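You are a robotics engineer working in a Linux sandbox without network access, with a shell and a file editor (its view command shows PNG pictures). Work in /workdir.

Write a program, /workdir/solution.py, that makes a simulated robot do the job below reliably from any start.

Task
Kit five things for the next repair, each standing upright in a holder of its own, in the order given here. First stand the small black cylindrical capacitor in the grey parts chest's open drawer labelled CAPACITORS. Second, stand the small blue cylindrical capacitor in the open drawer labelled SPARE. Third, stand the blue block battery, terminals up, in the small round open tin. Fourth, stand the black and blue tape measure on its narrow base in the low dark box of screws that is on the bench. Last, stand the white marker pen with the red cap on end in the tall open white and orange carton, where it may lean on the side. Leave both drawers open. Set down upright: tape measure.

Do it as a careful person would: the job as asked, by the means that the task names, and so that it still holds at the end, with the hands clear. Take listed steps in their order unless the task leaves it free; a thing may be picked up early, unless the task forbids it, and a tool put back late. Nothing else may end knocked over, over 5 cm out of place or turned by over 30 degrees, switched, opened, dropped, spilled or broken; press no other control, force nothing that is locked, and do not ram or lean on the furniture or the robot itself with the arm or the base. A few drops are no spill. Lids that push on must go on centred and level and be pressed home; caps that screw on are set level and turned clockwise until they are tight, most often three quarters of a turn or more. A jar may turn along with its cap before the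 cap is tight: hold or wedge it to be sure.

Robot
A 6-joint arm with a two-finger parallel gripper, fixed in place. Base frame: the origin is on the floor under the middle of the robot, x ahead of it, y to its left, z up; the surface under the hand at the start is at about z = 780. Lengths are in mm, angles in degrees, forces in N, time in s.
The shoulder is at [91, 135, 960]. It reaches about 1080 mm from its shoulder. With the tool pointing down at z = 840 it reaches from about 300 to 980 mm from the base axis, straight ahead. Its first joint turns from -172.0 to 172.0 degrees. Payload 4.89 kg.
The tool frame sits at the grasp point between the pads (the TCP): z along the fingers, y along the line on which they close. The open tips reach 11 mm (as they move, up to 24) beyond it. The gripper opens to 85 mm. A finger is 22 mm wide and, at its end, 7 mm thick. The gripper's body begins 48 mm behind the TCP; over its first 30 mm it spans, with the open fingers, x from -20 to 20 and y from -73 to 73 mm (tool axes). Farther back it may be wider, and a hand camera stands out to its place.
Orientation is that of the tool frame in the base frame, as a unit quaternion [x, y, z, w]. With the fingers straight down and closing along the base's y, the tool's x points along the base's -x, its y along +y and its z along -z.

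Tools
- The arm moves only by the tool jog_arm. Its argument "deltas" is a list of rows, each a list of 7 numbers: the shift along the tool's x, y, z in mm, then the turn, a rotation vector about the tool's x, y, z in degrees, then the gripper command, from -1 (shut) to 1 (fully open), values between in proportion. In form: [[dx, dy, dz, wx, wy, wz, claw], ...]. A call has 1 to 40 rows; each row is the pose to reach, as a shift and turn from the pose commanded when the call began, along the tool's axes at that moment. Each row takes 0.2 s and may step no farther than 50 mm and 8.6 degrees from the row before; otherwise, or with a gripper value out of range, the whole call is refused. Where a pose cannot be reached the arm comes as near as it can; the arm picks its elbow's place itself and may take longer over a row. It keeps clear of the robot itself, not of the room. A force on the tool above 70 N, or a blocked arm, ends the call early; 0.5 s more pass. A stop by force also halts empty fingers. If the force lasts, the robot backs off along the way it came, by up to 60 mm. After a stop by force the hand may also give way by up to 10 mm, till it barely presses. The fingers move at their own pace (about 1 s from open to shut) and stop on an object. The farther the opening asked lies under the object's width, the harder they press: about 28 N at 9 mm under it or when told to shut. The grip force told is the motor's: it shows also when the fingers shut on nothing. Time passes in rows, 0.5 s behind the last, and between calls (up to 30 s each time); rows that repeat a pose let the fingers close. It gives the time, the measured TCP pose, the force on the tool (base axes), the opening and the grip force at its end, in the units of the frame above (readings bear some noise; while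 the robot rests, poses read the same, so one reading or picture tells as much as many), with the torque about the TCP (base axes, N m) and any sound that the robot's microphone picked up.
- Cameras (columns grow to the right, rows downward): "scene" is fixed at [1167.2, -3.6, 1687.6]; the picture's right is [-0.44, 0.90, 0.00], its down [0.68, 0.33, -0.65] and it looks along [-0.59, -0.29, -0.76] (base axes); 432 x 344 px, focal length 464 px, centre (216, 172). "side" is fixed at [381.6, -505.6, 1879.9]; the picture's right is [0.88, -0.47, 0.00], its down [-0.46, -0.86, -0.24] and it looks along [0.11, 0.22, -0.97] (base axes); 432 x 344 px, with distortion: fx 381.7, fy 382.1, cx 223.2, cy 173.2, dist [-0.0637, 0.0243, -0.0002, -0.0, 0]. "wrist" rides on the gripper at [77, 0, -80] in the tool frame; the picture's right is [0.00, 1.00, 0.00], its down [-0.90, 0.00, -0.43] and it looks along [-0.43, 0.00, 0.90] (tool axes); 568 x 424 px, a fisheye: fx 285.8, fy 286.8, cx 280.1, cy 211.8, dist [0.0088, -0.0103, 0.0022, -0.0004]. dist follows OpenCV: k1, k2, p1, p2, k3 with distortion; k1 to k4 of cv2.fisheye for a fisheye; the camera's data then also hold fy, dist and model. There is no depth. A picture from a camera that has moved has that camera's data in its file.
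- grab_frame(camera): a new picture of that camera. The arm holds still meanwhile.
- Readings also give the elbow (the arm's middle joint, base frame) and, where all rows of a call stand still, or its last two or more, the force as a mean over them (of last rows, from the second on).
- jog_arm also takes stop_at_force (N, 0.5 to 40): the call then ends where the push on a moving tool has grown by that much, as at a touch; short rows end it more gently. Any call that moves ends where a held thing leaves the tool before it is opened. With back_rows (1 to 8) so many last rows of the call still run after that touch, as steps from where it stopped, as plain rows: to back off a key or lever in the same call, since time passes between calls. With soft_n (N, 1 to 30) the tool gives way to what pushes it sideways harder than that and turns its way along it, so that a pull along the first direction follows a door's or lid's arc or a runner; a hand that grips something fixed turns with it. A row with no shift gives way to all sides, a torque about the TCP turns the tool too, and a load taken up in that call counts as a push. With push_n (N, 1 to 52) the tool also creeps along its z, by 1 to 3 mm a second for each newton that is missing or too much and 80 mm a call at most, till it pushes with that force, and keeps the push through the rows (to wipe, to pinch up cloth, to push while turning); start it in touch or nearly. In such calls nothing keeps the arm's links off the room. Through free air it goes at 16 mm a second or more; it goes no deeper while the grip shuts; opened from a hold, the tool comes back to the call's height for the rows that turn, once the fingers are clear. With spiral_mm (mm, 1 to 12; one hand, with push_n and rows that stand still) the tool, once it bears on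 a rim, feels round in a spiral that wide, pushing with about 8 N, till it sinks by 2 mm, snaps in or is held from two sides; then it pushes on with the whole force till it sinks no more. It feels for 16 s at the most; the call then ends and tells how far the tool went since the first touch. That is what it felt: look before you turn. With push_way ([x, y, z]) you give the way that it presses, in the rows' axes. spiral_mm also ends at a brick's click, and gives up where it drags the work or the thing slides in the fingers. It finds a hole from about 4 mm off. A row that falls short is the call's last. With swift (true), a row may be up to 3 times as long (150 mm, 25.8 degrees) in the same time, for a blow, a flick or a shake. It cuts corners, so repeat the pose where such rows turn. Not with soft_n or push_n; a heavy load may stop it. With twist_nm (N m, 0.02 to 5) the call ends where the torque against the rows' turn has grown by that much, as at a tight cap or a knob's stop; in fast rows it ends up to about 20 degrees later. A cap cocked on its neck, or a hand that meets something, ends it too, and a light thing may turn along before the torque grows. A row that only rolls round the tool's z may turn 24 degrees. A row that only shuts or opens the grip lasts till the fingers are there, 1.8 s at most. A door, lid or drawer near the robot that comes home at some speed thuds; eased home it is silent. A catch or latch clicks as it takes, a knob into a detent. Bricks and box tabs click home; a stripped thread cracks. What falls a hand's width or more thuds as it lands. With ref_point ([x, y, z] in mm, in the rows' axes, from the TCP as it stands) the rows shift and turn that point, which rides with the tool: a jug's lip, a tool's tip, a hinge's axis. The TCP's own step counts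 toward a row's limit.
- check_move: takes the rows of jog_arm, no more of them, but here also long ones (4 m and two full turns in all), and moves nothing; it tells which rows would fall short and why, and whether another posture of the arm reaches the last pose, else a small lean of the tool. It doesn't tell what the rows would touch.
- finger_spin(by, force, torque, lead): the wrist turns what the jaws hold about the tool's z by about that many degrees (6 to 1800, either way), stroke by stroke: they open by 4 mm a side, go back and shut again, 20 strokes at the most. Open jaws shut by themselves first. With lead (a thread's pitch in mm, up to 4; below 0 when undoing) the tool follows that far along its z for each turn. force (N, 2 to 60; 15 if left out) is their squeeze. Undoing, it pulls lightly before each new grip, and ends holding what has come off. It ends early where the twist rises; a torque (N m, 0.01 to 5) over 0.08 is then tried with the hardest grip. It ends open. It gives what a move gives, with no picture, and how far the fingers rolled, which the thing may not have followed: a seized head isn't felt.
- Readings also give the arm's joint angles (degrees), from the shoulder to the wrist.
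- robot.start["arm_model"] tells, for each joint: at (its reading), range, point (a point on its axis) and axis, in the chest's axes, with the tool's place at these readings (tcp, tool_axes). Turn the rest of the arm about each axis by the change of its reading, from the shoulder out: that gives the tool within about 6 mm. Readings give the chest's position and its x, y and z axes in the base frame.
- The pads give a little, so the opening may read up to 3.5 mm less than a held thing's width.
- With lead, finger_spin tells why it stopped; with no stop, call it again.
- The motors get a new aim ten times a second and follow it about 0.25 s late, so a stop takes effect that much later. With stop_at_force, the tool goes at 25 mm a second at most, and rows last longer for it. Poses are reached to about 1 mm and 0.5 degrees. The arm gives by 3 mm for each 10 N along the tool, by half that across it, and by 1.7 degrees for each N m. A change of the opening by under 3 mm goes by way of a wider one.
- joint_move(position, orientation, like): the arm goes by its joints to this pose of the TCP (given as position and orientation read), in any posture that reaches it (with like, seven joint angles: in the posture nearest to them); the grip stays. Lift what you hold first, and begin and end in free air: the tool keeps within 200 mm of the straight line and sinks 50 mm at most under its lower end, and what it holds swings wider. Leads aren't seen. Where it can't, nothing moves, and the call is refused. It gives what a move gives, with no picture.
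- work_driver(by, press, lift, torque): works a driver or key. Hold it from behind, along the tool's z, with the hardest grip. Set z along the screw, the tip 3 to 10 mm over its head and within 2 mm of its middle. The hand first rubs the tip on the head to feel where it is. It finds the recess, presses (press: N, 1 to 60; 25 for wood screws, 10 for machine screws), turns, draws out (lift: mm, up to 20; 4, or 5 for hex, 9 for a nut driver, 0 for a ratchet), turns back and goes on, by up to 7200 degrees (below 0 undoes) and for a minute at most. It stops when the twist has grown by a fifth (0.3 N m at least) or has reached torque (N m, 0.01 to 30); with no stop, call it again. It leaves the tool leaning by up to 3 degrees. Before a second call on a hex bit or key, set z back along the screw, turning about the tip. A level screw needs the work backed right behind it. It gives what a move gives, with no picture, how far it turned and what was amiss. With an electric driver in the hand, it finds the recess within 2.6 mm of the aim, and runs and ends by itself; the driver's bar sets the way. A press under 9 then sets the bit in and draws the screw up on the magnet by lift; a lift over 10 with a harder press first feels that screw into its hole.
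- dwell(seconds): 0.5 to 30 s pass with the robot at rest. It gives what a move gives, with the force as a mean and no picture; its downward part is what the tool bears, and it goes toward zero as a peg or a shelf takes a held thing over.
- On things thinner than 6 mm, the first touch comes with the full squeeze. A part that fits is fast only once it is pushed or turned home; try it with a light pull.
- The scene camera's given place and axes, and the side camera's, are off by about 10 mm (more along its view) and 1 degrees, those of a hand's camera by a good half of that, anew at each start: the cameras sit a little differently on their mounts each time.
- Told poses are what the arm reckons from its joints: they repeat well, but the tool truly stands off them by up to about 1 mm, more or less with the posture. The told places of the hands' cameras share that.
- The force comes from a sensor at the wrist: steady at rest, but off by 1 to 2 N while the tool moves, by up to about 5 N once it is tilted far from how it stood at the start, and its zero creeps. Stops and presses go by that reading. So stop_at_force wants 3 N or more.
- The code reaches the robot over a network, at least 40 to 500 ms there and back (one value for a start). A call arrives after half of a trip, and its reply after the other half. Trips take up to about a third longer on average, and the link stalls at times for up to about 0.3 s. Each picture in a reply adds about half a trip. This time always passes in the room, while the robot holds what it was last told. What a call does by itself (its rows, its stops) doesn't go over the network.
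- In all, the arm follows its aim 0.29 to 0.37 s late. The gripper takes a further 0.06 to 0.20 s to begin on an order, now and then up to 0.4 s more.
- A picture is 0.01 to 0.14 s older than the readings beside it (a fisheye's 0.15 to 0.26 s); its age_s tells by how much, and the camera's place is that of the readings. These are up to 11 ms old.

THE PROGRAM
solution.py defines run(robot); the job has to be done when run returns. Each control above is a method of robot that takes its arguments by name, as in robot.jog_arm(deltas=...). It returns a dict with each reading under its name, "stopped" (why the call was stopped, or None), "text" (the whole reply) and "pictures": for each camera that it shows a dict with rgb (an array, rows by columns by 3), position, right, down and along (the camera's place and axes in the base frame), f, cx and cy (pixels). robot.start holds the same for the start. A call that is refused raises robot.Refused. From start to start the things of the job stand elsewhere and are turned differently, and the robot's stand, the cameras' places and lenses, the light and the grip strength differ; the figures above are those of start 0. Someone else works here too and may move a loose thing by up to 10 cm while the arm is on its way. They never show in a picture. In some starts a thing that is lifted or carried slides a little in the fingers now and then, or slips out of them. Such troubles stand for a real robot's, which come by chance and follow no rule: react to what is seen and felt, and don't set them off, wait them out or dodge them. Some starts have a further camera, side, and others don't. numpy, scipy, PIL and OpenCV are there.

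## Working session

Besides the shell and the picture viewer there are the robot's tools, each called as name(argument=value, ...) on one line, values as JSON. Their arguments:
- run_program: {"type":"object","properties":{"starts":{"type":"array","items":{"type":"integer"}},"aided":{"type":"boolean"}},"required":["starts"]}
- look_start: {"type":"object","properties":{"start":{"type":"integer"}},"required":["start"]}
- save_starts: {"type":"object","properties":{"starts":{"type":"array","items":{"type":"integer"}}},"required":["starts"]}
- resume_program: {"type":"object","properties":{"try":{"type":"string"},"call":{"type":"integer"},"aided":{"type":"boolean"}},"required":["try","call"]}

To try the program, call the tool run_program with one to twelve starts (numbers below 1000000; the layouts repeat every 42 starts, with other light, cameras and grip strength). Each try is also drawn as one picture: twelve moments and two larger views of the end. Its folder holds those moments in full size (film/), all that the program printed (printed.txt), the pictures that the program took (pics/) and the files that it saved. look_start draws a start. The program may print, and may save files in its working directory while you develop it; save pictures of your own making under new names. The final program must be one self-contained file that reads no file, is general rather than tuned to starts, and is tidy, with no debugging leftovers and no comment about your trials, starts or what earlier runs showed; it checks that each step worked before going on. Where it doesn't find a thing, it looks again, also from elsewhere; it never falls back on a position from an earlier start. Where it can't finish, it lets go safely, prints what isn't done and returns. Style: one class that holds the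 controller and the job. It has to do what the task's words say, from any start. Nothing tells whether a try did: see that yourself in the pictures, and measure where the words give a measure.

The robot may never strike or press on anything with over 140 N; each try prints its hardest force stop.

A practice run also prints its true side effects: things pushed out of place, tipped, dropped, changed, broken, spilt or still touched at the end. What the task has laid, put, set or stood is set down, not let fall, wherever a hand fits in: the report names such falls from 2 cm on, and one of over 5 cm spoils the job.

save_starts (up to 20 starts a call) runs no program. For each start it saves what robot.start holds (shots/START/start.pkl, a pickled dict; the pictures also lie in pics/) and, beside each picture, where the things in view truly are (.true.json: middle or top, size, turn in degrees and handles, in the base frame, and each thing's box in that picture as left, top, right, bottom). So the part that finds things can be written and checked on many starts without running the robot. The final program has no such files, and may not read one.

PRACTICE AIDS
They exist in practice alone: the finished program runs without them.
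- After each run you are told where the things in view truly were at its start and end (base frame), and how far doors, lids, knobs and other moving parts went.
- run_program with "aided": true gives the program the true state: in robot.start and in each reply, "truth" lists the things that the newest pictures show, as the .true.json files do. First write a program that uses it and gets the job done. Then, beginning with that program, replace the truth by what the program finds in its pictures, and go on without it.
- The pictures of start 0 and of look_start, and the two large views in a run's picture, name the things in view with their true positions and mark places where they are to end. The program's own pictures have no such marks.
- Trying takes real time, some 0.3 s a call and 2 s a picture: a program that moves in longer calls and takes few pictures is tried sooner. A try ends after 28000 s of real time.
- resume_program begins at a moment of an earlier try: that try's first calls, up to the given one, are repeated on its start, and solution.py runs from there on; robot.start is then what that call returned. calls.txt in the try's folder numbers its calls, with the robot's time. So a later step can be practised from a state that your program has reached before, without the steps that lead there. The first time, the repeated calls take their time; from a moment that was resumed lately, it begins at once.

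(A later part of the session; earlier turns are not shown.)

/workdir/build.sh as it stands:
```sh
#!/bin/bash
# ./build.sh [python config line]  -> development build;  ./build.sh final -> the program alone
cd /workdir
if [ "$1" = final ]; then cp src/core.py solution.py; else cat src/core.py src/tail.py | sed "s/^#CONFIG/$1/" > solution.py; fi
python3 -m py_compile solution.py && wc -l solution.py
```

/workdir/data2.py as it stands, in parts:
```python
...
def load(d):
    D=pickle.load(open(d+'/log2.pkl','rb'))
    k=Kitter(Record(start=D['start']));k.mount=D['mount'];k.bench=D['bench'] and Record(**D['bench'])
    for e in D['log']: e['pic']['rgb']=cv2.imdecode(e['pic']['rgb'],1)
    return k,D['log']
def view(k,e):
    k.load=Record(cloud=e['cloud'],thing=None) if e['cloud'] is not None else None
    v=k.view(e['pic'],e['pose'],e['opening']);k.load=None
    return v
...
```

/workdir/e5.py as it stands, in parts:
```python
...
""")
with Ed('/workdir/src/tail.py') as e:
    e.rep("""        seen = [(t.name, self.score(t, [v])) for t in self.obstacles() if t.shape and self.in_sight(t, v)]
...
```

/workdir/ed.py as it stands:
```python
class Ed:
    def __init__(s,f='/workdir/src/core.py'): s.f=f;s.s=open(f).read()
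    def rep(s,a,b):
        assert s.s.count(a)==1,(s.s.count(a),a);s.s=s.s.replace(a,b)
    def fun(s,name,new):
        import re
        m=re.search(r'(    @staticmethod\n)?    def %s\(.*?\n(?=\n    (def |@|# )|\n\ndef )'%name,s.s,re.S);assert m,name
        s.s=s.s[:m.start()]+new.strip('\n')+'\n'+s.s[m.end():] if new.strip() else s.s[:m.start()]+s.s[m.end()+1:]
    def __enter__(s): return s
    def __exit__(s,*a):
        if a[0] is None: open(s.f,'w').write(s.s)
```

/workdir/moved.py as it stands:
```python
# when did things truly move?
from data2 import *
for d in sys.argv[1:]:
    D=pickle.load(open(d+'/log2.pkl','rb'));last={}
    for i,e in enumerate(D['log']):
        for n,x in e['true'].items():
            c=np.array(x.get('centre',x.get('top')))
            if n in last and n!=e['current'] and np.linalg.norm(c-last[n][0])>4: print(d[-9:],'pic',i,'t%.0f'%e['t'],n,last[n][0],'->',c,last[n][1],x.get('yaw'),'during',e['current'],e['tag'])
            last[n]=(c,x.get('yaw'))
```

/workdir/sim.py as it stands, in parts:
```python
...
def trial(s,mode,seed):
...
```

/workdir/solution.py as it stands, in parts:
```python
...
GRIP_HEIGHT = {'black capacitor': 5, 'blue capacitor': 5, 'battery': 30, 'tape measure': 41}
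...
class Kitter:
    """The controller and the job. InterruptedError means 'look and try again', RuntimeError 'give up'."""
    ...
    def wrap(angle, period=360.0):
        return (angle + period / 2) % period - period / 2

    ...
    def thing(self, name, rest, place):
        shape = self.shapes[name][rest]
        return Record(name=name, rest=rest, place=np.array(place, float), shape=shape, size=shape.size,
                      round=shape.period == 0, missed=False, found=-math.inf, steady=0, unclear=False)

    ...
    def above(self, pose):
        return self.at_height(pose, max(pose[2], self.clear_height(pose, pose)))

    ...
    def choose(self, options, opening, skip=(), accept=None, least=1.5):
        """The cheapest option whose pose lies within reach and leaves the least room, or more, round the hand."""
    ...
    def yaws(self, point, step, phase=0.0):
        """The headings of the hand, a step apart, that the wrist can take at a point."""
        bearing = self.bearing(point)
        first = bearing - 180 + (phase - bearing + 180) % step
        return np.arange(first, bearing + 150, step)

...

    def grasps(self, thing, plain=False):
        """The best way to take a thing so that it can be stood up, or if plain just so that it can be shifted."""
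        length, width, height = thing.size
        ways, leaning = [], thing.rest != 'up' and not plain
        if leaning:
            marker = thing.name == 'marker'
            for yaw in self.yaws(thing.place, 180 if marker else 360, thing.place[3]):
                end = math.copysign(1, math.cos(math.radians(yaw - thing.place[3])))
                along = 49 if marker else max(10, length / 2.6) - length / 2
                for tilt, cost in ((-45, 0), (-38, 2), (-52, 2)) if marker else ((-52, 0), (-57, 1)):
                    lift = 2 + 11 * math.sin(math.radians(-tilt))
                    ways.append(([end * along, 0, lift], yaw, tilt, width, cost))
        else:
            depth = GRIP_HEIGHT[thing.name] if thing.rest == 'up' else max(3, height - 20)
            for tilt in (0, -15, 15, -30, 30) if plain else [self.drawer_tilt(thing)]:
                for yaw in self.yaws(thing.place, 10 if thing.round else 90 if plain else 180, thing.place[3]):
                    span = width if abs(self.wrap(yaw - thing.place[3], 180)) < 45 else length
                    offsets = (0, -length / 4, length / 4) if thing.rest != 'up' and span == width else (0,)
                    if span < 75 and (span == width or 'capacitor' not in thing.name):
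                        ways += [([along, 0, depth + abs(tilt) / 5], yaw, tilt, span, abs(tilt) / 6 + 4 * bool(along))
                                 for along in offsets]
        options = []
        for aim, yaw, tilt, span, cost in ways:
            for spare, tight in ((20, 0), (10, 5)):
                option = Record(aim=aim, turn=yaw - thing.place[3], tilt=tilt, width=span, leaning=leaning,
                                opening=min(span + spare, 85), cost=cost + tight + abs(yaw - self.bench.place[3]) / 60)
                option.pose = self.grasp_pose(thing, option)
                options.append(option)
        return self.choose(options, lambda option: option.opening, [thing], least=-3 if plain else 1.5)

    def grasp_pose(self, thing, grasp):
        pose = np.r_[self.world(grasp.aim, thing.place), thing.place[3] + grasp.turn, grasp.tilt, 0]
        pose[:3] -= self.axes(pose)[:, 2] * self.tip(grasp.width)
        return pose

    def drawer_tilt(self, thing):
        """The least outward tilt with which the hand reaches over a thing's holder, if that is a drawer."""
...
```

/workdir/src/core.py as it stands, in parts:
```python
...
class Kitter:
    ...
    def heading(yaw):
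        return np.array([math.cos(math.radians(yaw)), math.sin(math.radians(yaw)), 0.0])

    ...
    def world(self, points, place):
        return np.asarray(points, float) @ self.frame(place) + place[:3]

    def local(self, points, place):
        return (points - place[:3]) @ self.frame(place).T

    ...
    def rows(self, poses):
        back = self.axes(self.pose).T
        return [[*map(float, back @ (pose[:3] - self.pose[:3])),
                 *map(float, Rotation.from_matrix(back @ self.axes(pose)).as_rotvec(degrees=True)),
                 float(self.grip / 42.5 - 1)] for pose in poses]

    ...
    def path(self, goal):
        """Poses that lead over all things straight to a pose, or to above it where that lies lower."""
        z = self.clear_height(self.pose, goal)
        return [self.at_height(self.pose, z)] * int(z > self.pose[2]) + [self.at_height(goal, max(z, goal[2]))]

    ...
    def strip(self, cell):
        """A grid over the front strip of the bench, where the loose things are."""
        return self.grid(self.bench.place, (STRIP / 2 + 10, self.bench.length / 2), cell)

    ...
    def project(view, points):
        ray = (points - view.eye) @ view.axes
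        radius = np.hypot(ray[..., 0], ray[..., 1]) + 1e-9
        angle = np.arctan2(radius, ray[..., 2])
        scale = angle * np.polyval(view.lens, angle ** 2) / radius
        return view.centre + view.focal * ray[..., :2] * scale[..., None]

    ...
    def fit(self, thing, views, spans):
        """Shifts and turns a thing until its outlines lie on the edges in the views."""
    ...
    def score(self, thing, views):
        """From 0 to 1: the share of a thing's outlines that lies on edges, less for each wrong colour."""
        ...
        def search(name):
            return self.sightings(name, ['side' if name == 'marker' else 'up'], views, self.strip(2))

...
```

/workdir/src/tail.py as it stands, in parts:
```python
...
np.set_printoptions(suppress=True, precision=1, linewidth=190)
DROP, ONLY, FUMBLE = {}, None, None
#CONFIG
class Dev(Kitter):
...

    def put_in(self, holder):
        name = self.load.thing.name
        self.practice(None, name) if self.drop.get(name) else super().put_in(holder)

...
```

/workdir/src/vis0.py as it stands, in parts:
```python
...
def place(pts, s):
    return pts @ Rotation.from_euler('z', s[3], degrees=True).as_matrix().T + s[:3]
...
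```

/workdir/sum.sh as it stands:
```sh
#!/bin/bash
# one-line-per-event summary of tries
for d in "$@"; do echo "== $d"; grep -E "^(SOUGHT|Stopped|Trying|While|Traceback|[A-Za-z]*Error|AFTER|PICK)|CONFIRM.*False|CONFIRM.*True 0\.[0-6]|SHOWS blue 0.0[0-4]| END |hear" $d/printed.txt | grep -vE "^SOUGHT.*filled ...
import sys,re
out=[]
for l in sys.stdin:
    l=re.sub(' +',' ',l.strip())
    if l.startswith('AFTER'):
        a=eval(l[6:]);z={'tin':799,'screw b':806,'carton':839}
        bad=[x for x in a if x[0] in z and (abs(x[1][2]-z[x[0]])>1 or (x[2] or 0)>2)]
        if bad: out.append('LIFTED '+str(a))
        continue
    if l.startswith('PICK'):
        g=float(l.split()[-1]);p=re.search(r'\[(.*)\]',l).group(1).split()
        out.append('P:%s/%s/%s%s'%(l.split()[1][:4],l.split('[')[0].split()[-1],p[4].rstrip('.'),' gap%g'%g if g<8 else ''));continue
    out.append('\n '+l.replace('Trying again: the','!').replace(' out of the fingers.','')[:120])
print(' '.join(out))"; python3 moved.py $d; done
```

```bash
cd /workdir && python3 - <<'E'
from ed import Ed
with Ed() as e:
    e.fun('grasps','''    def grasps(self, thing, plain=False):
        """The best way to take a thing so that it can be stood up, or if plain just so that it can be shifted."""
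        leaning, options = thing.rest != 'up' and not plain, []
        for aim, yaw, tilt, span, cost in self.leaning_ways(thing) if leaning else self.top_ways(thing, plain):
            lopsided = max(span - max(thing.size[:2]), 0)
            for spare, tight in ((20, 0), (10, 5)):
                option = Record(aim=aim, turn=yaw - thing.place[3], tilt=tilt, width=span, leaning=leaning,
                                opening=min(span + lopsided + spare, 85),
                                cost=cost + tight + 2 * lopsided + abs(yaw - self.bench.place[3]) / 60)
                option.pose = self.grasp_pose(thing, option)
                options.append(option)
        return self.choose(options, lambda option: option.opening, [thing], least=-3 if plain else 1.5)

    def leaning_ways(self, thing):
        """Aim, heading, tilt, span and cost of the grasps from which a quarter turn raises a lying thing."""
        length, width, _ = thing.size
        marker = thing.name == 'marker'
        along = 49 if marker else max(10, length / 2.6) - length / 2
        for yaw in self.yaws(thing.place, 180 if marker else 360, thing.place[3]):
            end = math.copysign(1, math.cos(math.radians(yaw - thing.place[3])))
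            for tilt, cost in ((-45, 0), (-38, 2), (-52, 2)) if marker else ((-52, 0), (-57, 1)):
                yield [end * along, 0, 2 + 11 * math.sin(math.radians(-tilt))], yaw, tilt, width, cost

    def top_ways(self, thing, plain):
        """Aim, heading, tilt, span and cost of the grasps from above."""
        length, width, height = thing.size
        lying = thing.rest != 'up'
        depth = max(3, height - 20) if lying else GRIP_HEIGHT[thing.name]
        end_to_end = self.shapes[thing.name]['up'].size[2] if lying else length
        for tilt in (0, -15, 15, -30, 30) if plain else [self.drawer_tilt(thing)]:
            for yaw in self.yaws(thing.place, 10 if thing.round else 90 if plain else 180, thing.place[3]):
                span = width if abs(self.wrap(yaw - thing.place[3], 180)) < 45 else end_to_end
                for along in (0, -length / 4, length / 4) if lying and span == width else (0,) * (span < 75):
                    yield [along, 0, depth + abs(tilt) / 5], yaw, tilt, span, abs(tilt) / 6 + 4 * bool(along)
''')
with Ed('/workdir/src/tail.py') as e:
    e.rep("DROP, ONLY, FUMBLE = {}, None, None","DROP, ONLY, FUMBLE, ENDS = {}, None, None, False")
    e.rep("    def put_in(self, holder):","""    def grasps(self, thing, plain=False):
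        if ENDS and thing.rest != 'up' and thing.name != 'marker' and thing.name not in self.carries and sys._getframe(1).f_code.co_name == 'stow':
            if not plain: return None
            self.carries[thing.name] = 1
            self.top_ways = lambda t, p: [w for w in Kitter.top_ways(self, t, p) if w[3] != t.size[1]]
            try: return super().grasps(thing, plain)
            finally: del self.top_ways
        return super().grasps(thing, plain)

    def put_in(self, holder):""")
E
./build.sh "DROP = {'black capacitor': [(50, -60, 0)], 'blue capacitor': [(50, 50, 0)], 'battery': [(60, -60, 0)]}; ENDS = True; ONLY = ('black capacitor', 'blue capacitor', 'battery')"; grep -n 'ENDS = True' solution.py | cut -c1-100; python3 - <<'E'
import sim
for seed,s in ((0,37),(4,26),(7,32),(8,2),(9,10)):
    k,res,note=sim.trial(s,'fall',seed);print(seed,s,res,note,' '.join(k.events))
E
```

```text
1334 solution.py
1164:DROP = {'black capacitor': [(50, -60, 0)], 'blue capacitor': [(50, 50, 0)], 'battery': [(60, -6Traceback (most recent call last):
  File "<stdin>", line 3, in <module>
  File "/workdir/sim.py", line 61, in trial
    for a,b in STEPS: k.stow(k.things[a],k.things[b]);del k.things[a]
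                      ~~~~~~^^^^^^^^^^^^^^^^^^^^^^^^^
  File "/workdir/src/core.py", line 1107, in stow
    grasp = grasp or self.grasps(thing, plain=True)
                     ~~~~~~~~~~~^^^^^^^^^^^^^^^^^^^
  File "/workdir/src/core.py", line 857, in grasps
    for aim, yaw, tilt, span, cost in self.leaning_ways(thing) if leaning else self.top_ways(thing, plain):
                                      ^^^^^^^^^^^^^^^^^^^^^^^^^^^^^^^^^^^^^^^^^^^^^^^^^^^^^^^^^^^^^^^^^^^^
  File "/workdir/src/core.py", line 886, in top_ways
    for along in (0, -length / 4, length / 4) if lying and span == width else (0,) * (span < 75):
                                                                              ~~~~~^~~~~~~~~~~~~
TypeError: can't multiply sequence by non-int of type 'numpy.bool'
```

```bash
cd /workdir && python3 - <<'E'
from ed import Ed
with Ed() as e:
    e.rep('''                for along in (0, -length / 4, length / 4) if lying and span == width else (0,) * (span < 75):
''','''                for along in (0, -length / 4, length / 4) if lying and span == width else (0,):
''')
E
./build.sh "DROP = {'black capacitor': [(50, -60, 0)], 'blue capacitor': [(50, 50, 0)], 'battery': [(60, -60, 0)]}; ENDS = True; ONLY = ('black capacitor', 'blue capacitor', 'battery')"; python3 - <<'E'
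import sim
for seed,s in ((0,37),(4,26),(7,32),(8,2),(9,10)):
    k,res,note=sim.trial(s,'fall',seed);print(seed,s,res,note,' '.join(k.events))
k=sim.K0
for n,sh in k.shapes.items():
    print(n,{r:list(s.size) for r,s in sh.items()})
E
```

```text
1334 solution.py
0 37 ok black capacitor side gap 16 r 704 blac/side/0 blac/side/-52 blac/up/5 blue/up/5 batt/up/0 tape/up/0 mark/side/-38
4 26 ok black capacitor side gap 4 r 706 blac/side/-30 blac/side/-52 blac/up/15 blue/up/20 batt/up/0 tape/up/0 mark/side/-45Traceback (most recent call last):
  File "<stdin>", line 3, in <module>
  File "/workdir/sim.py", line 61, in trial
    for a,b in STEPS: k.stow(k.things[a],k.things[b]);del k.things[a]
                      ~~~~~~^^^^^^^^^^^^^^^^^^^^^^^^^
  File "/workdir/src/core.py", line 1107, in stow
    grasp = grasp or self.grasps(thing, plain=True)
                     ~~~~~~~~~~~^^^^^^^^^^^^^^^^^^^
  File "/workdir/src/core.py", line 863, in grasps
    option.pose = self.grasp_pose(thing, option)
                  ~~~~~~~~~~~~~~~^^^^^^^^^^^^^^^
  File "/workdir/src/core.py", line 891, in grasp_pose
    pose[:3] -= self.axes(pose)[:, 2] * self.tip(grasp.width)
                                        ~~~~~~~~^^^^^^^^^^^^^
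  File "/workdir/src/core.py", line 254, in tip
    return math.sqrt(57.5 ** 2 - (opening / 2 - 5.7) ** 2) - 33
           ~~~~~~~~~^^^^^^^^^^^^^^^^^^^^^^^^^^^^^^^^^^^^^^
ValueError: math domain error
```

```bash
cd /workdir && python3 - <<'E'
from ed import Ed
with Ed() as e:
    e.rep('''        for tilt in (0, -15, 15, -30, 30) if plain else [self.drawer_tilt(thing)]:
            for yaw in self.yaws(thing.place, 10 if thing.round else 90 if plain else 180, thing.place[3]):
''','''        step = 10 if thing.round else 90 if plain and end_to_end < 75 else 180
        for tilt in (0, -15, 15, -30, 30) if plain else [self.drawer_tilt(thing)]:
            for yaw in self.yaws(thing.place, step, thing.place[3]):
''')
E
./build.sh "DROP = {'black capacitor': [(50, -60, 0)], 'blue capacitor': [(50, 50, 0)], 'battery': [(60, -60, 0)]}; ENDS = True; ONLY = ('black capacitor', 'blue capacitor', 'battery')"; python3 - <<'E'
import sim
for seed,s in ((0,37),(4,26),(7,32),(8,2),(9,10)):
    k,res,note=sim.trial(s,'fall',seed);print(seed,s,res,note,' '.join(k.events))
E
```

```text
1335 solution.py
0 37 ok black capacitor side gap 16 r 704 blac/side/0 blac/side/-52 blac/up/5 blue/up/5 batt/up/0 tape/up/0 mark/side/-38
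4 26 ok black capacitor side gap 4 r 706 blac/side/-30 blac/side/-52 blac/up/15 blue/up/20 batt/up/0 tape/up/0 mark/side/-45
7 32 ok black capacitor side gap 19 r 573 blac/side/0 blac/side/-52 blac/up/15 blue/up/15 batt/up/0 tape/up/0 mark/side/0 mark/side/-45
8 2 ok blue capacitor side gap 16 r 494 blac/up/5 blue/side/0 blue/side/-52 blue/up/5 batt/up/0 tape/up/0 mark/side/-45
9 10 ok blue capacitor side gap 17 r 562 blac/up/5 blue/side/15 blue/side/-52 blue/up/5 batt/up/0 tape/up/0 mark/side/0 mark/side/-45
```

run_program(starts=[142,143,144], aided=true)

```text
start 142: the program ran to its end; ended at 1025 s after 424 calls; force stops 0; side effects: none; picture: runs/024_start142/film.png
truly, at the start (base frame, mm): capacitor middle [557.0, -71.0, 798.0], turned 38.0 degrees; capacitors drawer top [729.0, -502.0, 900.0], turned -135.0 degrees; capacitor middle [344.0, -180.0, 798.0], turned -57.0 degrees; spare drawer top [594.0, -637.0, 900.0], turned -135.0 degrees; block battery middle [422.0, -85.0, 804.0], turned -12.0 degrees; small tin middle [581.0, -310.0, 799.0], turned 65.0 degrees; tape measure middle [700.0, 32.0, 813.0], turned 137.0 degrees; box of wood screws middle [441.0, -325.0, 806.0], turned 167.0 degrees; marker pen middle [752.0, 164.0, 789.0], turned 73.0 degrees; light bulb box middle [488.0, -161.0, 839.0], turned -93.0 degrees; wooden stand middle [1846.0, 697.0, 415.0], turned -76.0 degrees
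truly, at the end (base frame, mm): capacitor middle [723.0, -497.0, 919.0], turned -43.0 degrees; capacitors drawer top [729.0, -502.0, 900.0], turned -135.0 degrees; capacitor middle [587.0, -631.0, 919.0], turned -44.0 degrees; spare drawer top [594.0, -637.0, 900.0], turned -135.0 degrees; block battery middle [581.0, -309.0, 806.0], turned 64.0 degrees; small tin middle [581.0, -309.0, 799.0], turned 65.0 degrees; tape measure middle [700.0, 32.0, 813.0], turned 137.0 degrees; box of wood screws middle [441.0, -325.0, 806.0], turned 167.0 degrees; marker pen middle [752.0, 164.0, 789.0], turned 73.0 degrees; light bulb box middle [488.0, -161.0, 839.0], turned -93.0 degrees; wooden stand middle [1846.0, 697.0, 415.0], turned -76.0 degrees
truly, parts that move: air heat knob turns from 0 (shut) to 270 (open) degrees: 0 at the start, 0 to 0 on the way, 0 at the end; air flow knob turns from 0 (shut) to 270 (open) degrees: 135 at the start, 135 to 135 on the way, 135 at the end; iron heat knob turns from 0 (shut) to 270 (open) degrees: 0 at the start, 0 to 0 on the way, 0 at the end; alcohol spray bottle trigger turns from 0 (shut) to 20 (open) degrees: -0 at the start, -0 to -0 on the way, -0 at the end; right bench drawer slides from 0 (shut) to 300 (open) mm: 0 at the start, 0 to 0 on the way, 0 at the end; capacitors drawer slides from 0 (shut) to 105 (open) mm: 105 at the start, 104.9 to 105 on the way, 104.9 at the end; spare drawer slides from 0 (shut) to 105 (open) mm: 105 at the start, 105 to 105 on the way, 105 at the end; cells drawer slides from 0 (shut) to 105 (open) mm: 0 at the start, 0 to 0 on the way, 0 at the end

































































































































































































































































































































































































































































































































































































































































































































































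
































































































































































































































































































































































































































































































































































































































































































































































































































































































































































































































































































































































































































































































































































































































































































































































































































































































































































































































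.

start 143: the program ran to its end; ended at 612 s after 260 calls; force stops 0; side effects: none; picture: runs/024_start143/film.png
truly, at the start (base frame, mm): capacitor middle [443.0, -172.0, 798.0], turned -39.0 degrees; capacitors drawer top [764.0, -537.0, 900.0], turned -135.0 degrees; capacitor middle [476.0, -378.0, 798.0], turned -19.0 degrees; spare drawer top [629.0, -672.0, 900.0], turned -135.0 degrees; block battery middle [617.0, -133.0, 804.0], turned 173.0 degrees; small tin middle [551.0, -149.0, 799.0], turned -116.0 degrees; tape measure middle [726.0, 29.0, 813.0], turned -67.0 degrees; box of wood screws middle [615.0, -274.0, 806.0], turned -72.0 degrees; marker pen middle [838.0, 142.0, 789.0], turned -11.0 degrees; light bulb box middle [866.0, -40.0, 839.0], turned -54.0 degrees; wooden stand middle [1882.0, 661.0, 415.0], turned -76.0 degrees
truly, at the end (base frame, mm): capacitors drawer top [764.0, -537.0, 900.0], turned -135.0 degrees; capacitor middle [625.0, -666.0, 919.0], turned 167.0 degrees; spare drawer top [629.0, -672.0, 900.0], turned -135.0 degrees; block battery middle [550.0, -150.0, 806.0], turned 125.0 degrees; small tin middle [550.0, -149.0, 799.0], turned -116.0 degrees; tape measure middle [726.0, 29.0, 813.0], turned -67.0 degrees; box of wood screws middle [615.0, -274.0, 806.0], turned -72.0 degrees; marker pen middle [838.0, 142.0, 789.0], turned -11.0 degrees; light bulb box middle [866.0, -40.0, 839.0], turned -54.0 degrees; wooden stand middle [1882.0, 661.0, 415.0], turned -76.0 degrees
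truly, parts that move: air heat knob turns from 0 (shut) to 270 (open) degrees: 0 at the start, 0 to 0 on the way, 0 at the end; air flow knob turns from 0 (shut) to 270 (open) degrees: 135 at the start, 135 to 135 on the way, 135 at the end; iron heat knob turns from 0 (shut) to 270 (open) degrees: 0 at the start, 0 to 0 on the way, 0 at the end; alcohol spray bottle trigger turns from 0 (shut) to 20 (open) degrees: -0 at the start, -0 to -0 on the way, -0 at the end; right bench drawer slides from 0 (shut) to 300 (open) mm: 0 at the start, 0 to 0 on the way, 0 at the end; capacitors drawer slides from 0 (shut) to 105 (open) mm: 105 at the start, 104.9 to 105 on the way, 104.9 at the end; spare drawer slides from 0 (shut) to 105 (open) mm: 105 at the start, 104.9 to 105 on the way, 104.9 at the end; cells drawer slides from 0 (shut) to 105 (open) mm: 0 at the start, 0 to 0 on the way, 0 at the end















































































































































































































































































































































































































































































































































































































































































































































































































































































































































































































































































































































































































































































































































































































































































































































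


















































































































































































































































































































































































































































































































































































































































































































































































































































































































































































































































.

start 144: the program ran to its end; ended at 749 s after 314 calls; force stops 0; side effects: none; picture: runs/024_start144/film.png
truly, at the start (base frame, mm): capacitor middle [314.0, -445.0, 798.0], turned 49.0 degrees; capacitors drawer top [729.0, -572.0, 900.0], turned -135.0 degrees; capacitor middle [352.0, -276.0, 798.0], turned -57.0 degrees; spare drawer top [594.0, -707.0, 900.0], turned -135.0 degrees; block battery middle [446.0, -131.0, 804.0], turned 12.0 degrees; small tin middle [388.0, -411.0, 799.0], turned -19.0 degrees; tape measure middle [608.0, -36.0, 813.0], turned 35.0 degrees; box of wood screws middle [552.0, -153.0, 806.0], turned 32.0 degrees; marker pen middle [733.0, 99.0, 789.0], turned 26.0 degrees; light bulb box middle [682.0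, -216.0, 839.0], turned 85.0 degrees; wooden stand middle [1846.0, 626.0, 415.0], turned -76.0 degrees
truly, at the end (base frame, mm): capacitor middle [723.0, -566.0, 919.0], turned -1.0 degrees; capacitors drawer top [729.0, -572.0, 900.0], turned -135.0 degrees; capacitor middle [589.0, -702.0, 919.0], turned -95.0 degrees; spare drawer top [594.0, -707.0, 900.0], turned -135.0 degrees; block battery middle [389.0, -411.0, 806.0], turned -25.0 degrees; small tin middle [388.0, -411.0, 799.0], turned -19.0 degrees; tape measure middle [608.0, -36.0, 813.0], turned 35.0 degrees; box of wood screws middle [552.0, -153.0, 806.0], turned 32.0 degrees; marker pen middle [733.0, 99.0, 789.0], turned 26.0 degrees; light bulb box middle [682.0, -216.0, 839.0], turned 85.0 degrees; wooden stand middle [1846.0, 626.0, 415.0], turned -76.0 degrees
truly, parts that move: air heat knob turns from 0 (shut) to 270 (open) degrees: 0 at the start, 0 to 0 on the way, 0 at the end; air flow knob turns from 0 (shut) to 270 (open) degrees: 135 at the start, 135 to 135 on the way, 135 at the end; iron heat knob turns from 0 (shut) to 270 (open) degrees: 0 at the start, 0 to 0 on the way, 0 at the end; air switch turns from -12 (shut) to 12 (open) degrees: -12 at the start, -12 to -12 on the way, -12 at the end; alcohol spray bottle trigger turns from 0 (shut) to 20 (open) degrees: -0 at the start, -0 to -0 on the way, -0 at the end; capacitors drawer slides from 0 (shut) to 105 (open) mm: 105 at the start, 105 to 105 on the way, 105 at the end; spare drawer slides from 0 (shut) to 105 (open) mm: 105 at the start, 105 to 105 on the way, 105 at the end; cells drawer slides from 0 (shut) to 105 (open) mm: 0 at the start, 0 to 0 on the way, 0 at the end


























































































































































































































































































































































































































































































































































































































































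







































































































































































































































































































































































































































































































































































































































































































































































































































































































































































































































































































































































































































































































































































































































































































































































































































































































































































































































































































































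.
```

```bash
cd /workdir && ./sum.sh runs/024_start* | cut -c1-170 | grep -v ' END '; grep -h 'pick set_grip' runs/024_start*/printed.txt | awk '{print $NF, $(NF-1)}' | tr '\n' ' '
```

```text
== runs/024_start142
P:blac/up/0 
 Trying again: practice drop. 
 SOUGHT black capacitor side [646.9 -87.6 780. 242.7] 0.97 ERR [-3.1 -5.6] -87.3 tilt 90 [650.0, -82.0, 788.0] P:blac/side/0 P:blac/side/-52 
 SOUGHT black capacitor side [ 702.1 -120.7 780. 221.6] 0.98 ERR [4.1 2.3] -87.4 tilt 90 [698.0, -123.0, 788.0] P:blac/side/0 
 ! fingers did not close on the black capacitor. 
 SOUGHT black capacitor side [ 760.3 -105.2 780. 219.8] 0.98 ERR [4.3 0.8] -88.2 tilt 90 [756.0, -106.0, 788.0] P:blac/side/0 P:blac/side/-52 
 SOUGHT marker side [751.6 162.9 780. 73.2] 0.91 ERR [-0.4 -1.1] 0.2 tilt 0 [752.0, 164.0, 789.0] 
 ! marker seemed to have moved. 
 SOUGHT black capacitor side [ 643.5 -108.7 780. 243.2] 0.97 ERR [2.5 2.3] -86.8 tilt 90 [641.0, -111.0, 788.0] P:blac/side/-52 
 SOUGHT black capacitor up [ 643.4 -109.8 780. -46.5] 0.96 ERR [ 0.4 -1.8] 0.0 tilt 0 [643.0, -108.0, 798.0] P:blac/up/0 P:blue/up/0 
 Trying again: practice drop. 
 SOUGHT blue capacitor side [ 593.7 -119.7 780. 112.8] 1.00 ERR [ 1.7 -4.7] -88.2 tilt 90 [592.0, -115.0, 788.0] P:blue/side/0 P:blue/side/-52 
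 SOUGHT blue capacitor up [ 644.2 -108.7 780. -46.5] 0.93 ERR [ 0.2 -1.7] 0.0 tilt 0 [644.0, -107.0, 798.0] P:blue/up/0 P:batt/up/0 
 Trying again: practice drop. 
 SOUGHT battery edge [ 641.3 -110. 780. -16.4] 0.96 ERR [-1.7 -2. ] -3.4 tilt 90 [643.0, -108.0, 793.0] P:batt/edge/0 P:batt/edge/-52 
 SOUGHT battery up [ 644.1 -110.3 780. 64.3] 0.95 ERR [ 0.1 -1.3] 4.3 tilt 0 [644.0, -109.0, 804.0] P:batt/up/0
== runs/024_start143
P:blac/up/5 
 Trying again: practice drop. 
 SOUGHT black capacitor up [ 394.6 -295. 780. -45.5] 1.00 ERR [-0.4 0. ] 0.0 tilt 0 [395.0, -295.0, 798.0] P:blac/up/5 P:blue/up/5 
 Trying again: practice drop. 
 SOUGHT blue capacitor side [ 404.1 -264.9 780. 153.7] 1.00 ERR [ 4.1 -0.9] -89.3 tilt 90 [400.0, -264.0, 788.0] P:blue/side/0 P:blue/side/-52 
 SOUGHT blue capacitor up [ 366.2 -326.3 780. -45.5] 1.00 ERR [-0.8 0.7] 0.0 tilt 0 [367.0, -327.0, 798.0] P:blue/up/5 P:batt/up/0 
 Trying again: practice drop. 
 SOUGHT battery edge [ 391.6 -298.9 780. -29.4] 0.98 ERR [-2.4 2.1] 62.6 tilt 90 [394.0, -301.0, 793.0] P:batt/edge/0 P:batt/edge/-52 
 SOUGHT battery up [ 394.9 -297.6 780. -56. ] 0.99 ERR [-1.1 0.4] 4.0 tilt 0 [396.0, -298.0, 804.0] P:batt/up/0
== runs/024_start144
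P:blac/up/5 
 Trying again: practice drop. 
 SOUGHT black capacitor side [ 448.8 -326.4 780. -36.4] 1.00 ERR [-3.2 2.6] -89.4 tilt 90 [452.0, -329.0, 788.0] P:blac/side/0 P:blac/side/-52 
 SOUGHT black capacitor up [ 463.4 -292.7 780. -45.5] 1.00 ERR [ 1.4 -0.7] 0.0 tilt 0 [462.0, -292.0, 798.0] P:blac/up/5 P:blue/up/5 
 ! blue capacitor slipped 
 SOUGHT blue capacitor side [ 367.6 -275.9 780. 127.7] 1.00 ERR [ 3.6 -4.9] -89.3 tilt 90 [364.0, -271.0, 788.0] P:blue/side/0 
 ! blue capacitor slipped 
 SOUGHT blue capacitor side [ 419.3 -251.3 780. 277.3] 1.00 ERR [0.3 4.7] -89.7 tilt 90 [419.0, -256.0, 788.0] P:blue/side/-52 
 SOUGHT blue capacitor up [ 463.4 -292.7 780. -45.5] 1.00 ERR [ 1.4 -0.7] 0.0 tilt 0 [462.0, -292.0, 798.0] P:blue/up/5 P:batt/up/0 
 Trying again: practice drop. 
 SOUGHT battery edge [ 468.4 -324.2 780. 15.7] 0.98 ERR [-0.6 -1.2] 2.7 tilt 90 [469.0, -323.0, 793.0] P:batt/edge/0 P:batt/edge/-52 
 SOUGHT battery up [ 475.7 -299.7 780. -33.8] 1.00 ERR [ 0.7 -0.7] -3.8 tilt 0 [475.0, -299.0, 804.0] P:batt/up/0
15.6 w 35.1 w 15.6 w 0.0 w 36.0 w 15.6 w 15.3 w 15.9 w 15.6 w 36.0 w 15.6 w 15.9 w 17.7 w 48.3 w 17.7 w 17.7 w 16.1 w 15.6 w 16.1 w 34.1 w 15.6 w 16.1 w 17.5 w 48.5 w 17.5 w 17.5 w 16.0 w 36.0 w 16.0 w 15.6 w 15.6 w 36.0 w 16.0 w 15.6 w 17.6 w 48.4 w 17.6 w 17.6 w 
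```

```bash
cd /workdir && grep -v '^$' runs/024_start142/printed.txt | awk '/^SOUGHT black/{n++} n>=1 && n<=2{print}' | grep -vE 'WATCH|SEE|look_round' | cut -c1-200 | sed -n 1,62p
```

```text
SOUGHT black capacitor side [646.9 -87.6 780.  242.7] 0.97 ERR [-3.1 -5.6] -87.3 tilt 90 [650.0, -82.0, 788.0]
PICK black capacitor side [646.9 -87.6 806.2 -27.3   0.    0. ] 67.0 gap 36.6
    t162.9 move move [647.  -87.3 944.5 -27.4  -0.1  -0.1] off [ 0.1  0.3 -0. ] F [-0.6, -0.5, -0.2] w 67.2  
  PIC 28 pick
  BEST black capacitor side [647. -88.  60.] 1.00 old 0.00
  CONFIRM black capacitor True 0.99 by [ 0.   0.  -3.9] ERR [-3.1 -5.6] 88.8 tilt 90
    t165.6 move move [647.3 -87.8 944.6 -31.1  -0.1  -0.1] off [ 0.3 -0.1  0.1] F [-0.4, -0.1, 0.2] w 67.2  
    t170.0 pick creep [647.4 -88.  856.2 -31.   -0.1  -0.1] off [ 0.1 -0.2  0. ] F [-0.4, -0.4, 0.3] w 67.2  
    t171.5 move move [647.4 -88.1 856.2 -31.   -0.2  -0.2] off [ 0.1 -0.1  0. ] F [-0.4, -0.2, 0.5] w 67.2  
  PIC 29 pick
  BEST black capacitor side [647. -87.  60.] 0.99 old 0.00
  CONFIRM black capacitor True 0.99 by [0.  0.4 0. ] ERR [-3.1 -5.3] 88.8 tilt 90
    t173.6 move move [646.7 -87.3 856.2 -31.3   0.1   0.1] off [-0.1  0.2  0.1] F [-0.2, 0.2, 0.3] w 67.2  
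    t176.8 pick creep [646.7 -87.4 806.2 -31.4   0.1   0.1] off [-0.  -0.1  0. ] F [-0.5, -0.2, 0.2] w 67.2  
    t178.9 pick set_grip [646.6 -87.6 806.6 -31.4   0.2   0.1] off [-0.1 -0.2  0.4] F [-0.5, -0.6, 2.3] w 35.1  
    t180.9 move move [646.5 -87.6 831.3 -31.4   0.2   0.1] off [-0.1  0.1 -0.2] F [-0.4, -0.1, -0.8] w 35.1  
    t184.9 move move [ 643.5 -108.1  841.9  -30.    -0.     0.1] off [ 0.1  0.2 -0.1] F [-0.2, 0.0, -0.2] w 35.1  
  PIC 30 put_down
LOWER black capacitor [ 643.4 -108.2  806.6  -30.     0.     0. ]
    t186.7 move move [ 643.5 -108.1  841.8  -30.    -0.     0.1] off [ 0.1  0.2 -0.1] F [-0.4, 0.5, 0.2] w 35.1  
    t188.6 lower creep [ 643.5 -108.5  820.4  -30.    -0.     0.2] off [-0.  -0.4 -0.2] F [-0.3, 0.2, 0.2] w 35.1  
    t192.1 lower creep [ 643.6 -108.4  806.9  -30.    -0.1    0.3] off [0.1 0.1 8.3] F [-0.2, -0.4, 1.0] w 35.1 stopped in row 14: the force on the tool changed b 
    t194.0 lower set_grip [ 643.6 -108.4  806.9  -30.    -0.1    0.3] off [0. 0. 0.] F [-0.2, -0.4, 1.2] w 50.4  
    t196.2 lower creep [ 643.5 -108.2  837.   -30.     0.     0.3] off [-0.1  0.2  0.1] F [-0.2, -0.1, -0.1] w 50.7  
    t198.4 move move [ 643.4 -108.5  881.8  -30.    -0.     0.3] off [-0.  -0.2 -0.1] F [-0.7, 0.2, -0.1] w 50.7  
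AFTER [('black c', [644.0, -108.0, 788.0], 90), ('CAPACIT', [729.0, -502.0, 900.0], None)]
PICK black capacitor side [ 635.  -122.8  805.7 -120.   -52.     0. ] 36.0 gap 22.3
    t204.0 move move [ 634.6 -123.1  951.  -119.9  -52.1    0. ] off [-0.4 -0.3  0.2] F [-2.6, 3.1, 0.3] w 36.9  
  PIC 31 pick
  BEST black capacitor side [ 642. -112.   62.] 0.99 old 0.00
  CONFIRM black capacitor True 0.99 by [-1.6 -4.   1.5] ERR [-2.2 -4.2] -89.6 tilt 90
    t206.1 move move [ 633.6 -127.2  951.  -118.7  -52.1   -0. ] off [-0.2 -0.2  0.1] F [-2.0, 2.8, 0.5] w 36.9  
    t211.1 pick creep [ 633.7 -127.2  855.5 -118.8  -52.2   -0. ] off [ 0.2 -0.1 -0.2] F [-2.4, 1.8, 1.0] w 36.9  
    t212.5 move move [ 633.8 -127.3  855.4 -118.8  -52.2   -0. ] off [ 0.  -0.  -0.2] F [-2.1, 2.2, 0.9] w 36.9  
  PIC 32 pick
  BEST black capacitor side [ 642. -113.   61.] 0.96 old 0.00
  CONFIRM black capacitor True 0.96 by [ 0.  -0.6  0. ] ERR [-2.2 -4.9] -89.6 tilt 90
    t214.6 move move [ 633.9 -127.3  855.3 -118.6  -52.     0.2] off [-0.   0.1 -0. ] F [-2.3, 1.9, 0.8] w 36.9  
    t217.5 pick creep [ 634.  -127.4  805.7 -118.6  -52.     0.3] off [ 0.1 -0.2 -0.1] F [-2.1, 2.5, 1.3] w 36.9  
    t219.6 pick set_grip [ 634.1 -127.5  805.6 -118.6  -52.     0.3] off [ 0.  -0.1 -0. ] F [-2.2, 2.4, 1.2] w 15.6  
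    t221.6 move move [ 634.1 -127.5  830.7 -118.6  -52.     0.3] off [0.1 0.  0. ] F [-2.4, 2.7, 0.0] w 15.6  
    t227.7 move move [ 658.3  -99.2  876.8 -150.2   37.8   -0.3] off [-0.3  0.3  0. ] F [-0.2, -2.8, 0.0] w 15.6  
  PIC 33 put_down
LOWER black capacitor [ 658.7  -99.4  809.4 -150.    38.     0. ]
    t229.4 move move [ 658.6  -99.5  876.7 -150.    38.1   -0. ] off [-0. -0. -0.] F [-0.2, -2.4, 0.0] w 15.6  
    t232.6 lower creep [ 658.8  -99.4  823.6 -150.    38.1   -0. ] off [0.1 0.  0.2] F [-0.1, -2.2, 1.0] w 15.6  
    t234.6 lower creep [ 658.7  -99.3  819.7 -150.    38.2   -0. ] off [-0.1  0.1 18.3] F [-0.3, -2.7, 1.3] w 15.6 stopped in row 7: the force on the tool changed by 
    t236.5 lower set_grip [ 658.7  -99.3  819.7 -150.    38.2   -0. ] off [0. 0. 0.] F [-0.2, -2.5, 0.4] w 30.3  
    t238.6 lower creep [ 658.8  -99.2  849.5 -150.    38.2   -0. ] off [ 0.   0.  -0.2] F [-0.3, -2.6, 0.0] w 30.3  
    t240.9 move move [ 658.8  -99.3  894.5 -150.    38.2   -0. ] off [ 0.  -0.  -0.2] F [-0.2, -2.7, -0.1] w 30.3  
AFTER [('black c', [698.0, -123.0, 788.0], 90), ('CAPACIT', [729.0, -502.0, 900.0], None)]
  BEST black capacitor side [ 702. -121.   41.] 1.00 old 0.00
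  BEST black capacitor side [ 702. -121.   42.] 0.98 old 0.00
  END black capacitor side 1 0.67
  END black capacitor side -1 0.45
SOUGHT black capacitor side [ 702.1 -120.7  780.   221.6] 0.98 ERR [4.1 2.3] -87.4 tilt 90 [698.0, -123.0, 788.0]
PICK black capacitor side [ 702.1 -120.7  807.5   41.6    0.     0. ] 36.0 gap 65.9
    t282.9 move move [ 702.1 -120.8 1010.6   41.5    0.1    0. ] off [-0.  -0.   0.2] F [0.0, -0.5, -0.1] w 35.7  
  PIC 41 pick
  BEST black capacitor side [ 702. -123.   42.] 1.00 old 0.00
  CONFIRM black capacitor True 1.00 by [-0.4 -2.4  0. ] ERR [ 3.8 -0.1] -87.4 tilt 90
    t284.9 move move [ 702.  -123.  1010.6   41.5   -0.1    0. ] off [0.2 0.1 0.1] F [-0.6, -0.3, -0.1] w 35.7  
```

```bash
cd /workdir && grep -v '^$' runs/024_start142/printed.txt | awk '/^PRACTICE/{n++} n==1{print}' | grep -vE 'WATCH' | cut -c1-200 | sed -n 1,36p; python3 data2.py runs/024_start142 2 1.0 24-27; grep -h -B2 '^SOUGHT.*\(side\|edge\)' runs/02[0-4]*/printed.txt | grep -vE '^--|SEE|BEST' | python3 -c "
import sys,re,numpy as np
L=[l.strip() for l in sys.stdin]
for i,l in enumerate(L):
    if l.startswith('SOUGHT') and 'capacitor' in l and i>1 and L[i-1].startswith('END') and 'ERR' in l:
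        p=np.array(re.search(r'\[(.*?)\]',l).group(1).split(),float);e=np.array(re.search(r'ERR \[(.*?)\]',l).group(1).split(),float)
        if np.linalg.norm(e)<12: print(l.split()[1],L[i-2].split()[-1],L[i-1].split()[-1],'ok' if -e@[np.cos(np.radians(p[3])),np.sin(np.radians(p[3]))]>0 else 'WRONG',end=' | ')
"
```

```text
PRACTICE DROP black capacitor
    t122.3 practice set_grip [ 643.5 -108.4  830.4  -66.   -60.1   -0.2] off [ 0.  -0.   0.1] F [-0.9, -0.8, 2.3] w 85.2  
    t125.8 move move [ 643.4 -108.   980.   -66.    -0.    -0. ] off [-0.1  0.2  0. ] F [0.2, -0.2, -0.1] w 85.2  
Trying again: practice drop.
    t127.8 stow creep [ 643.4 -108.  1009.8  -66.    -0.    -0.1] off [ 0.   0.1 -0.2] F [-0.2, 0.0, 0.0] w 85.2  
    t131.3 look_round peer [ 669.2  -65.3  953.4 -120.5    5.6   -0. ] off [ 0.3 -0.1  0. ] F [-0.3, -1.0, 0.3] w 85.2  
  PIC 22 look_round
    t135.9 look_round peer [598.3 -86.5 953.4 -25.5   5.6  -0.1] off [-0.1  0.2  0. ] F [-0.4, 0.6, 0.2] w 85.2  
  PIC 23 look_round
    t140.5 look_round peer [ 625.9 -154.8  953.1   69.5    5.6   -0.1] off [-0.1  0.2 -0.3] F [-0.2, 0.0, 0.0] w 85.2  
  PIC 24 look_round
  SEE black capacitor 3 side [647. -88.  60.] 1.00 | side [ 759. -221.  -47.] 0.67 | up [646. -93. -47.] 0.66
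  BEST black capacitor side [647. -88.  60.] 1.00 old 0.00
    t148.5 look_round peer [ 712.9   24.   938.4 -120.3   14.5    0. ] off [-0.3 -0.3 -0.1] F [-0.3, -0.9, -0.3] w 85.2  
  PIC 25 look_round
    t153.2 look_round peer [535.2 -22.  938.7 -30.3  14.5   0.1] off [-0.   0.1  0.2] F [-0.6, 1.0, -0.5] w 85.2  
  PIC 26 look_round
    t157.7 look_round peer [ 581.1 -200.2  938.5   59.6   14.4    0. ] off [-0.4 -0.3 -0.1] F [-1.1, 1.6, 0.4] w 85.2  
  PIC 27 look_round
  SEE black capacitor 3 side [647. -88.  63.] 0.97 | up [645. -93. -47.] 0.65 | side [651. -80.  60.] 0.63
  BEST black capacitor side [647. -88.  63.] 0.97 old 0.00
  END black capacitor side 1 0.62
  END black capacitor side -1 0.53
SOUGHT black capacitor side [646.9 -87.6 780.  242.7] 0.97 ERR [-3.1 -5.6] -87.3 tilt 90 [650.0, -82.0, 788.0]
PICK black capacitor side [646.9 -87.6 806.2 -27.3   0.    0. ] 67.0 gap 36.6
    t162.9 move move [647.  -87.3 944.5 -27.4  -0.1  -0.1] off [ 0.1  0.3 -0. ] F [-0.6, -0.5, -0.2] w 67.2  
  PIC 28 pick
  SEE black capacitor 1 side [647. -88.  60.] 1.00 | side [643. -94.  60.] 0.64 | up [640. -90. -46.] 0.59
  BEST black capacitor side [647. -88.  60.] 1.00 old 0.00
  CONFIRM black capacitor True 0.99 by [ 0.   0.  -3.9] ERR [-3.1 -5.6] 88.8 tilt 90
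    t165.6 move move [647.3 -87.8 944.6 -31.1  -0.1  -0.1] off [ 0.3 -0.1  0.1] F [-0.4, -0.1, 0.2] w 67.2  
    t170.0 pick creep [647.4 -88.  856.2 -31.   -0.1  -0.1] off [ 0.1 -0.2  0. ] F [-0.4, -0.4, 0.3] w 67.2  
    t171.5 move move [647.4 -88.1 856.2 -31.   -0.2  -0.2] off [ 0.1 -0.1  0. ] F [-0.4, -0.2, 0.5] w 67.2  
  PIC 29 pick
  SEE black capacitor 1 side [647. -87.  60.] 0.99 | side [651. -81.  59.] 0.58 | side [638. -83.  60.] 0.56
  BEST black capacitor side [647. -87.  60.] 0.99 old 0.00
black 0.64 0.70 ok | black 0.44 0.69 ok | black 0.35 0.62 ok | blue 1.10 0.58 ok | black 0.52 0.48 WRONG | black 0.52 0.42 WRONG | black 0.44 0.45 ok | blue 0.59 0.79 ok | black 0.41 0.42 ok | black 0.50 0.61 ok | blue 0.40 1.06 ok | blue 0.55 1.09 ok | blue 0.56 0.31 ok | black 0.45 0.59 ok | blue 0.61 1.12 ok | black 0.59 0.70 ok | black 0.65 0.51 ok | black 0.62 0.53 WRONG | black 0.67 0.45 ok | black 0.63 0.47 ok | black 0.62 0.53 ok | blue 0.56 0.81 ok | blue 0.98 0.47 ok | black 0.43 0.62 ok | blue 0.68 0.47 ok | blue 1.14 0.51 ok | 
```

View /workdir/v/a.png

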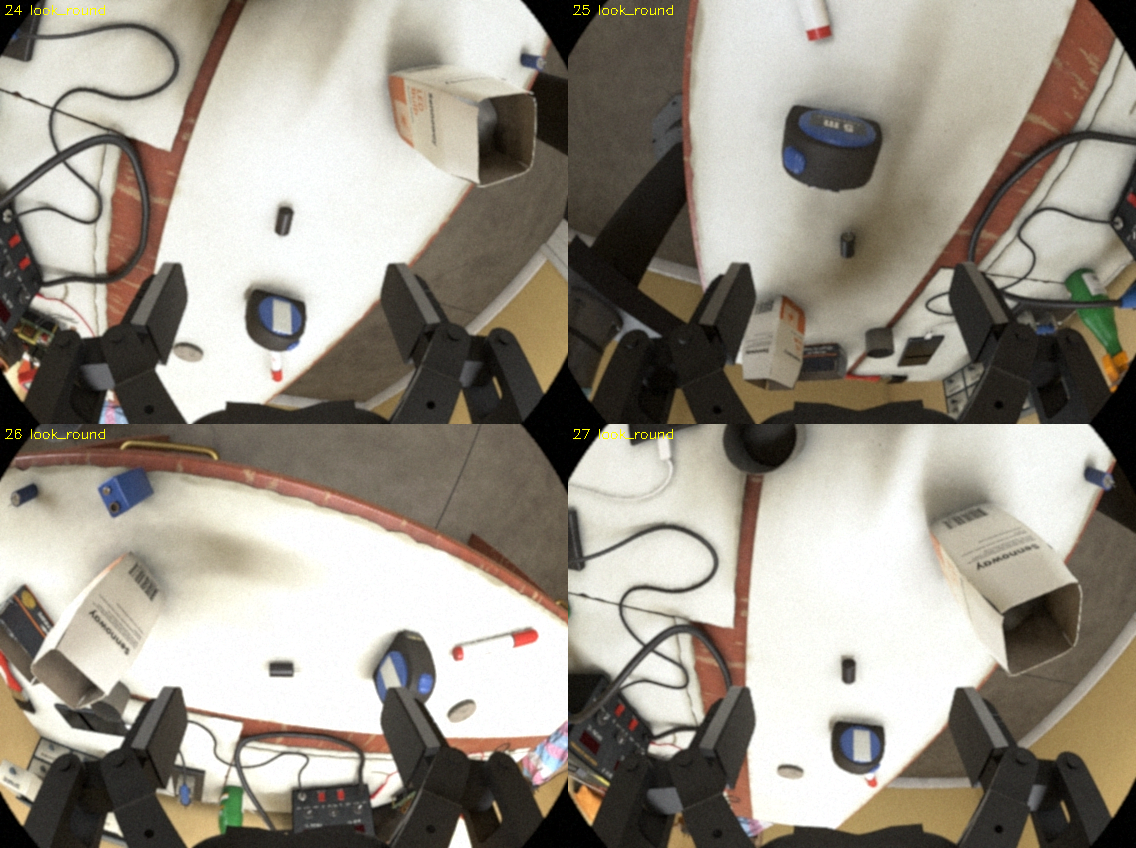

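```bash
cd /workdir && cat data2.py; ls -d runs/*/log2.pkl | wc -l; grep -l 'END black' runs/*/printed.txt
```

```text
import sys; sys.path.insert(0,'/workdir/src')
from core import *
import pickle,glob
np.set_printoptions(suppress=True, precision=2, linewidth=190)
def load(d):
    D=pickle.load(open(d+'/log2.pkl','rb'))
    k=Kitter(Record(start=D['start']));k.mount=D['mount'];k.bench=D['bench'] and Record(**D['bench'])
    for e in D['log']: e['pic']['rgb']=cv2.imdecode(e['pic']['rgb'],1)
    return k,D['log']
def view(k,e):
    k.load=Record(cloud=e['cloud'],thing=None) if e['cloud'] is not None else None
    v=k.view(e['pic'],e['pose'],e['opening']);k.load=None
    return v
def restore(k,e):
    k.things={n:(k.thing(n,r,p) if r else k.fixture(p,s)) for n,(r,p,s) in e['things'].items()};k.pose=e['pose'].copy()
if __name__=='__main__':
    d,cols,scale=sys.argv[1],int(sys.argv[2]),float(sys.argv[3]);k,L=load(d);ims=[]
    for a in sys.argv[4:]:
        r=[int(x) for x in a.split('-')]
        for i in range(r[0],min(r[-1]+1,len(L))):
            im=cv2.resize(L[i]['pic']['rgb'][...,::-1],None,fx=scale,fy=scale,interpolation=cv2.INTER_AREA if scale<1 else cv2.INTER_CUBIC)
            cv2.putText(im,f"{i} {L[i]['tag'][-24:]}",(4,14),0,.45,(0,255,255),1);ims.append(im)
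    while len(ims)%cols: ims.append(ims[0]*0)
    cv2.imwrite('/workdir/v/a.png',np.vstack([np.hstack(ims[i:i+cols]) for i in range(0,len(ims),cols)]))
92
runs/015_start4/printed.txt
runs/017_start12/printed.txt
runs/021_start100/printed.txt
runs/021_start101/printed.txt
runs/021_start102/printed.txt
runs/021_start103/printed.txt
runs/021_start107/printed.txt
runs/023_start137/printed.txt
runs/024_start142/printed.txt
runs/024_start144/printed.txt
```

```bash
cd /workdir && cat > t27.py <<'E'
# collects views of lying capacitors and batteries with the true direction of their tops
from data2 import *
import os
out=[]
for f in sorted(glob.glob('runs/*/printed.txt')):
    d=os.path.dirname(f)
    if not os.path.exists(d+'/log2.pkl') or not any(s in open(f).read() for s in ('END bl','END batt')): continue
    k,L=load(d)
    for name in ('black capacitor','blue capacitor'):
        groups={}
        for i,e in enumerate(L):
            x=e['true'].get(name)
            if x and x.get('tilt')==90 and abs(x['centre'][2]-788)<2 and e['cloud'] is None and np.linalg.norm(np.array(x['centre'][:2])-e['pic']['position'][:2])<260 and e.get('current')==name:
                groups.setdefault(tuple(x['centre']),[]).append(i)
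        for c,ids in groups.items():
            x=L[ids[0]]['true'][name];V=[view(k,L[i]) for i in ids]
            t=k.thing(name,'side',[c[0],c[1],780,x['yaw']+90]);k.fit(t,V,(6,4,2,.6))
            off=(np.array(c[:2])-t.place[:2])@k.heading(t.place[3])[:2]
            if abs(off)<2.5: continue
            if off<0: t.place[3]+=180
            keep=[(i,v) for i,v in zip(ids,V) if k.score(t,[v])>.35]
            out.append(dict(run=d,name=name,place=t.place,ids=[i for i,v in keep],tags=[L[i]['tag'] for i,v in keep],views=[v for i,v in keep],rgb=[L[i]['pic']['rgb'] for i,v in keep]))
            print(d,name,c,'%.1f'%off,len(keep))
for o in out:
    for v in o['views']:
        for a in ('ink','blue','red','dark','seen'): setattr(v,a,np.float16(getattr(v,a)))
pickle.dump(out,open('t27.pkl','wb'))
E
python3 t27.py | wc -l; cat > t28.py <<'E'
from data2 import *
k,L=load('runs/024_start142');D=pickle.load(open('t27.pkl','rb'));rows=[]
for o in D:
    if o['name']!=sys.argv[1]+' capacitor': continue
    ims=[]
    for v,rgb,tag in zip(o['views'],o['rgb'],o['tags']):
        for a in ('ink','blue','red','dark','seen'): setattr(v,a,np.float32(getattr(v,a)))
        t=k.thing(o['name'],'side',o['place']);k.fit(t,[v],(2,.6))
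        x,y=np.meshgrid(np.arange(-27,27,.5),np.arange(-14,14,.5))
        px=k.project(v,k.world(np.dstack([x,-y,0*x+8]),t.place))
        im=cv2.remap(rgb[...,::-1],np.float32(px),None,cv2.INTER_CUBIC);im=np.uint8(255*(im/255.)**.7)
        e=k.local(v.eye,t.place);cv2.putText(im,'%d %d'%(np.degrees(np.arctan2(e[0],np.hypot(e[1],e[2]))),np.linalg.norm(e)),(1,9),0,.3,(0,0,255),1);ims.append(im)
    ims=(ims+[ims[0]*0]*11)[:11];rows.append(np.hstack(ims))
cv2.imwrite('v/a.png',np.vstack(rows));print(len(rows))
E
python3 t28.py black
```

```text
38
19
```

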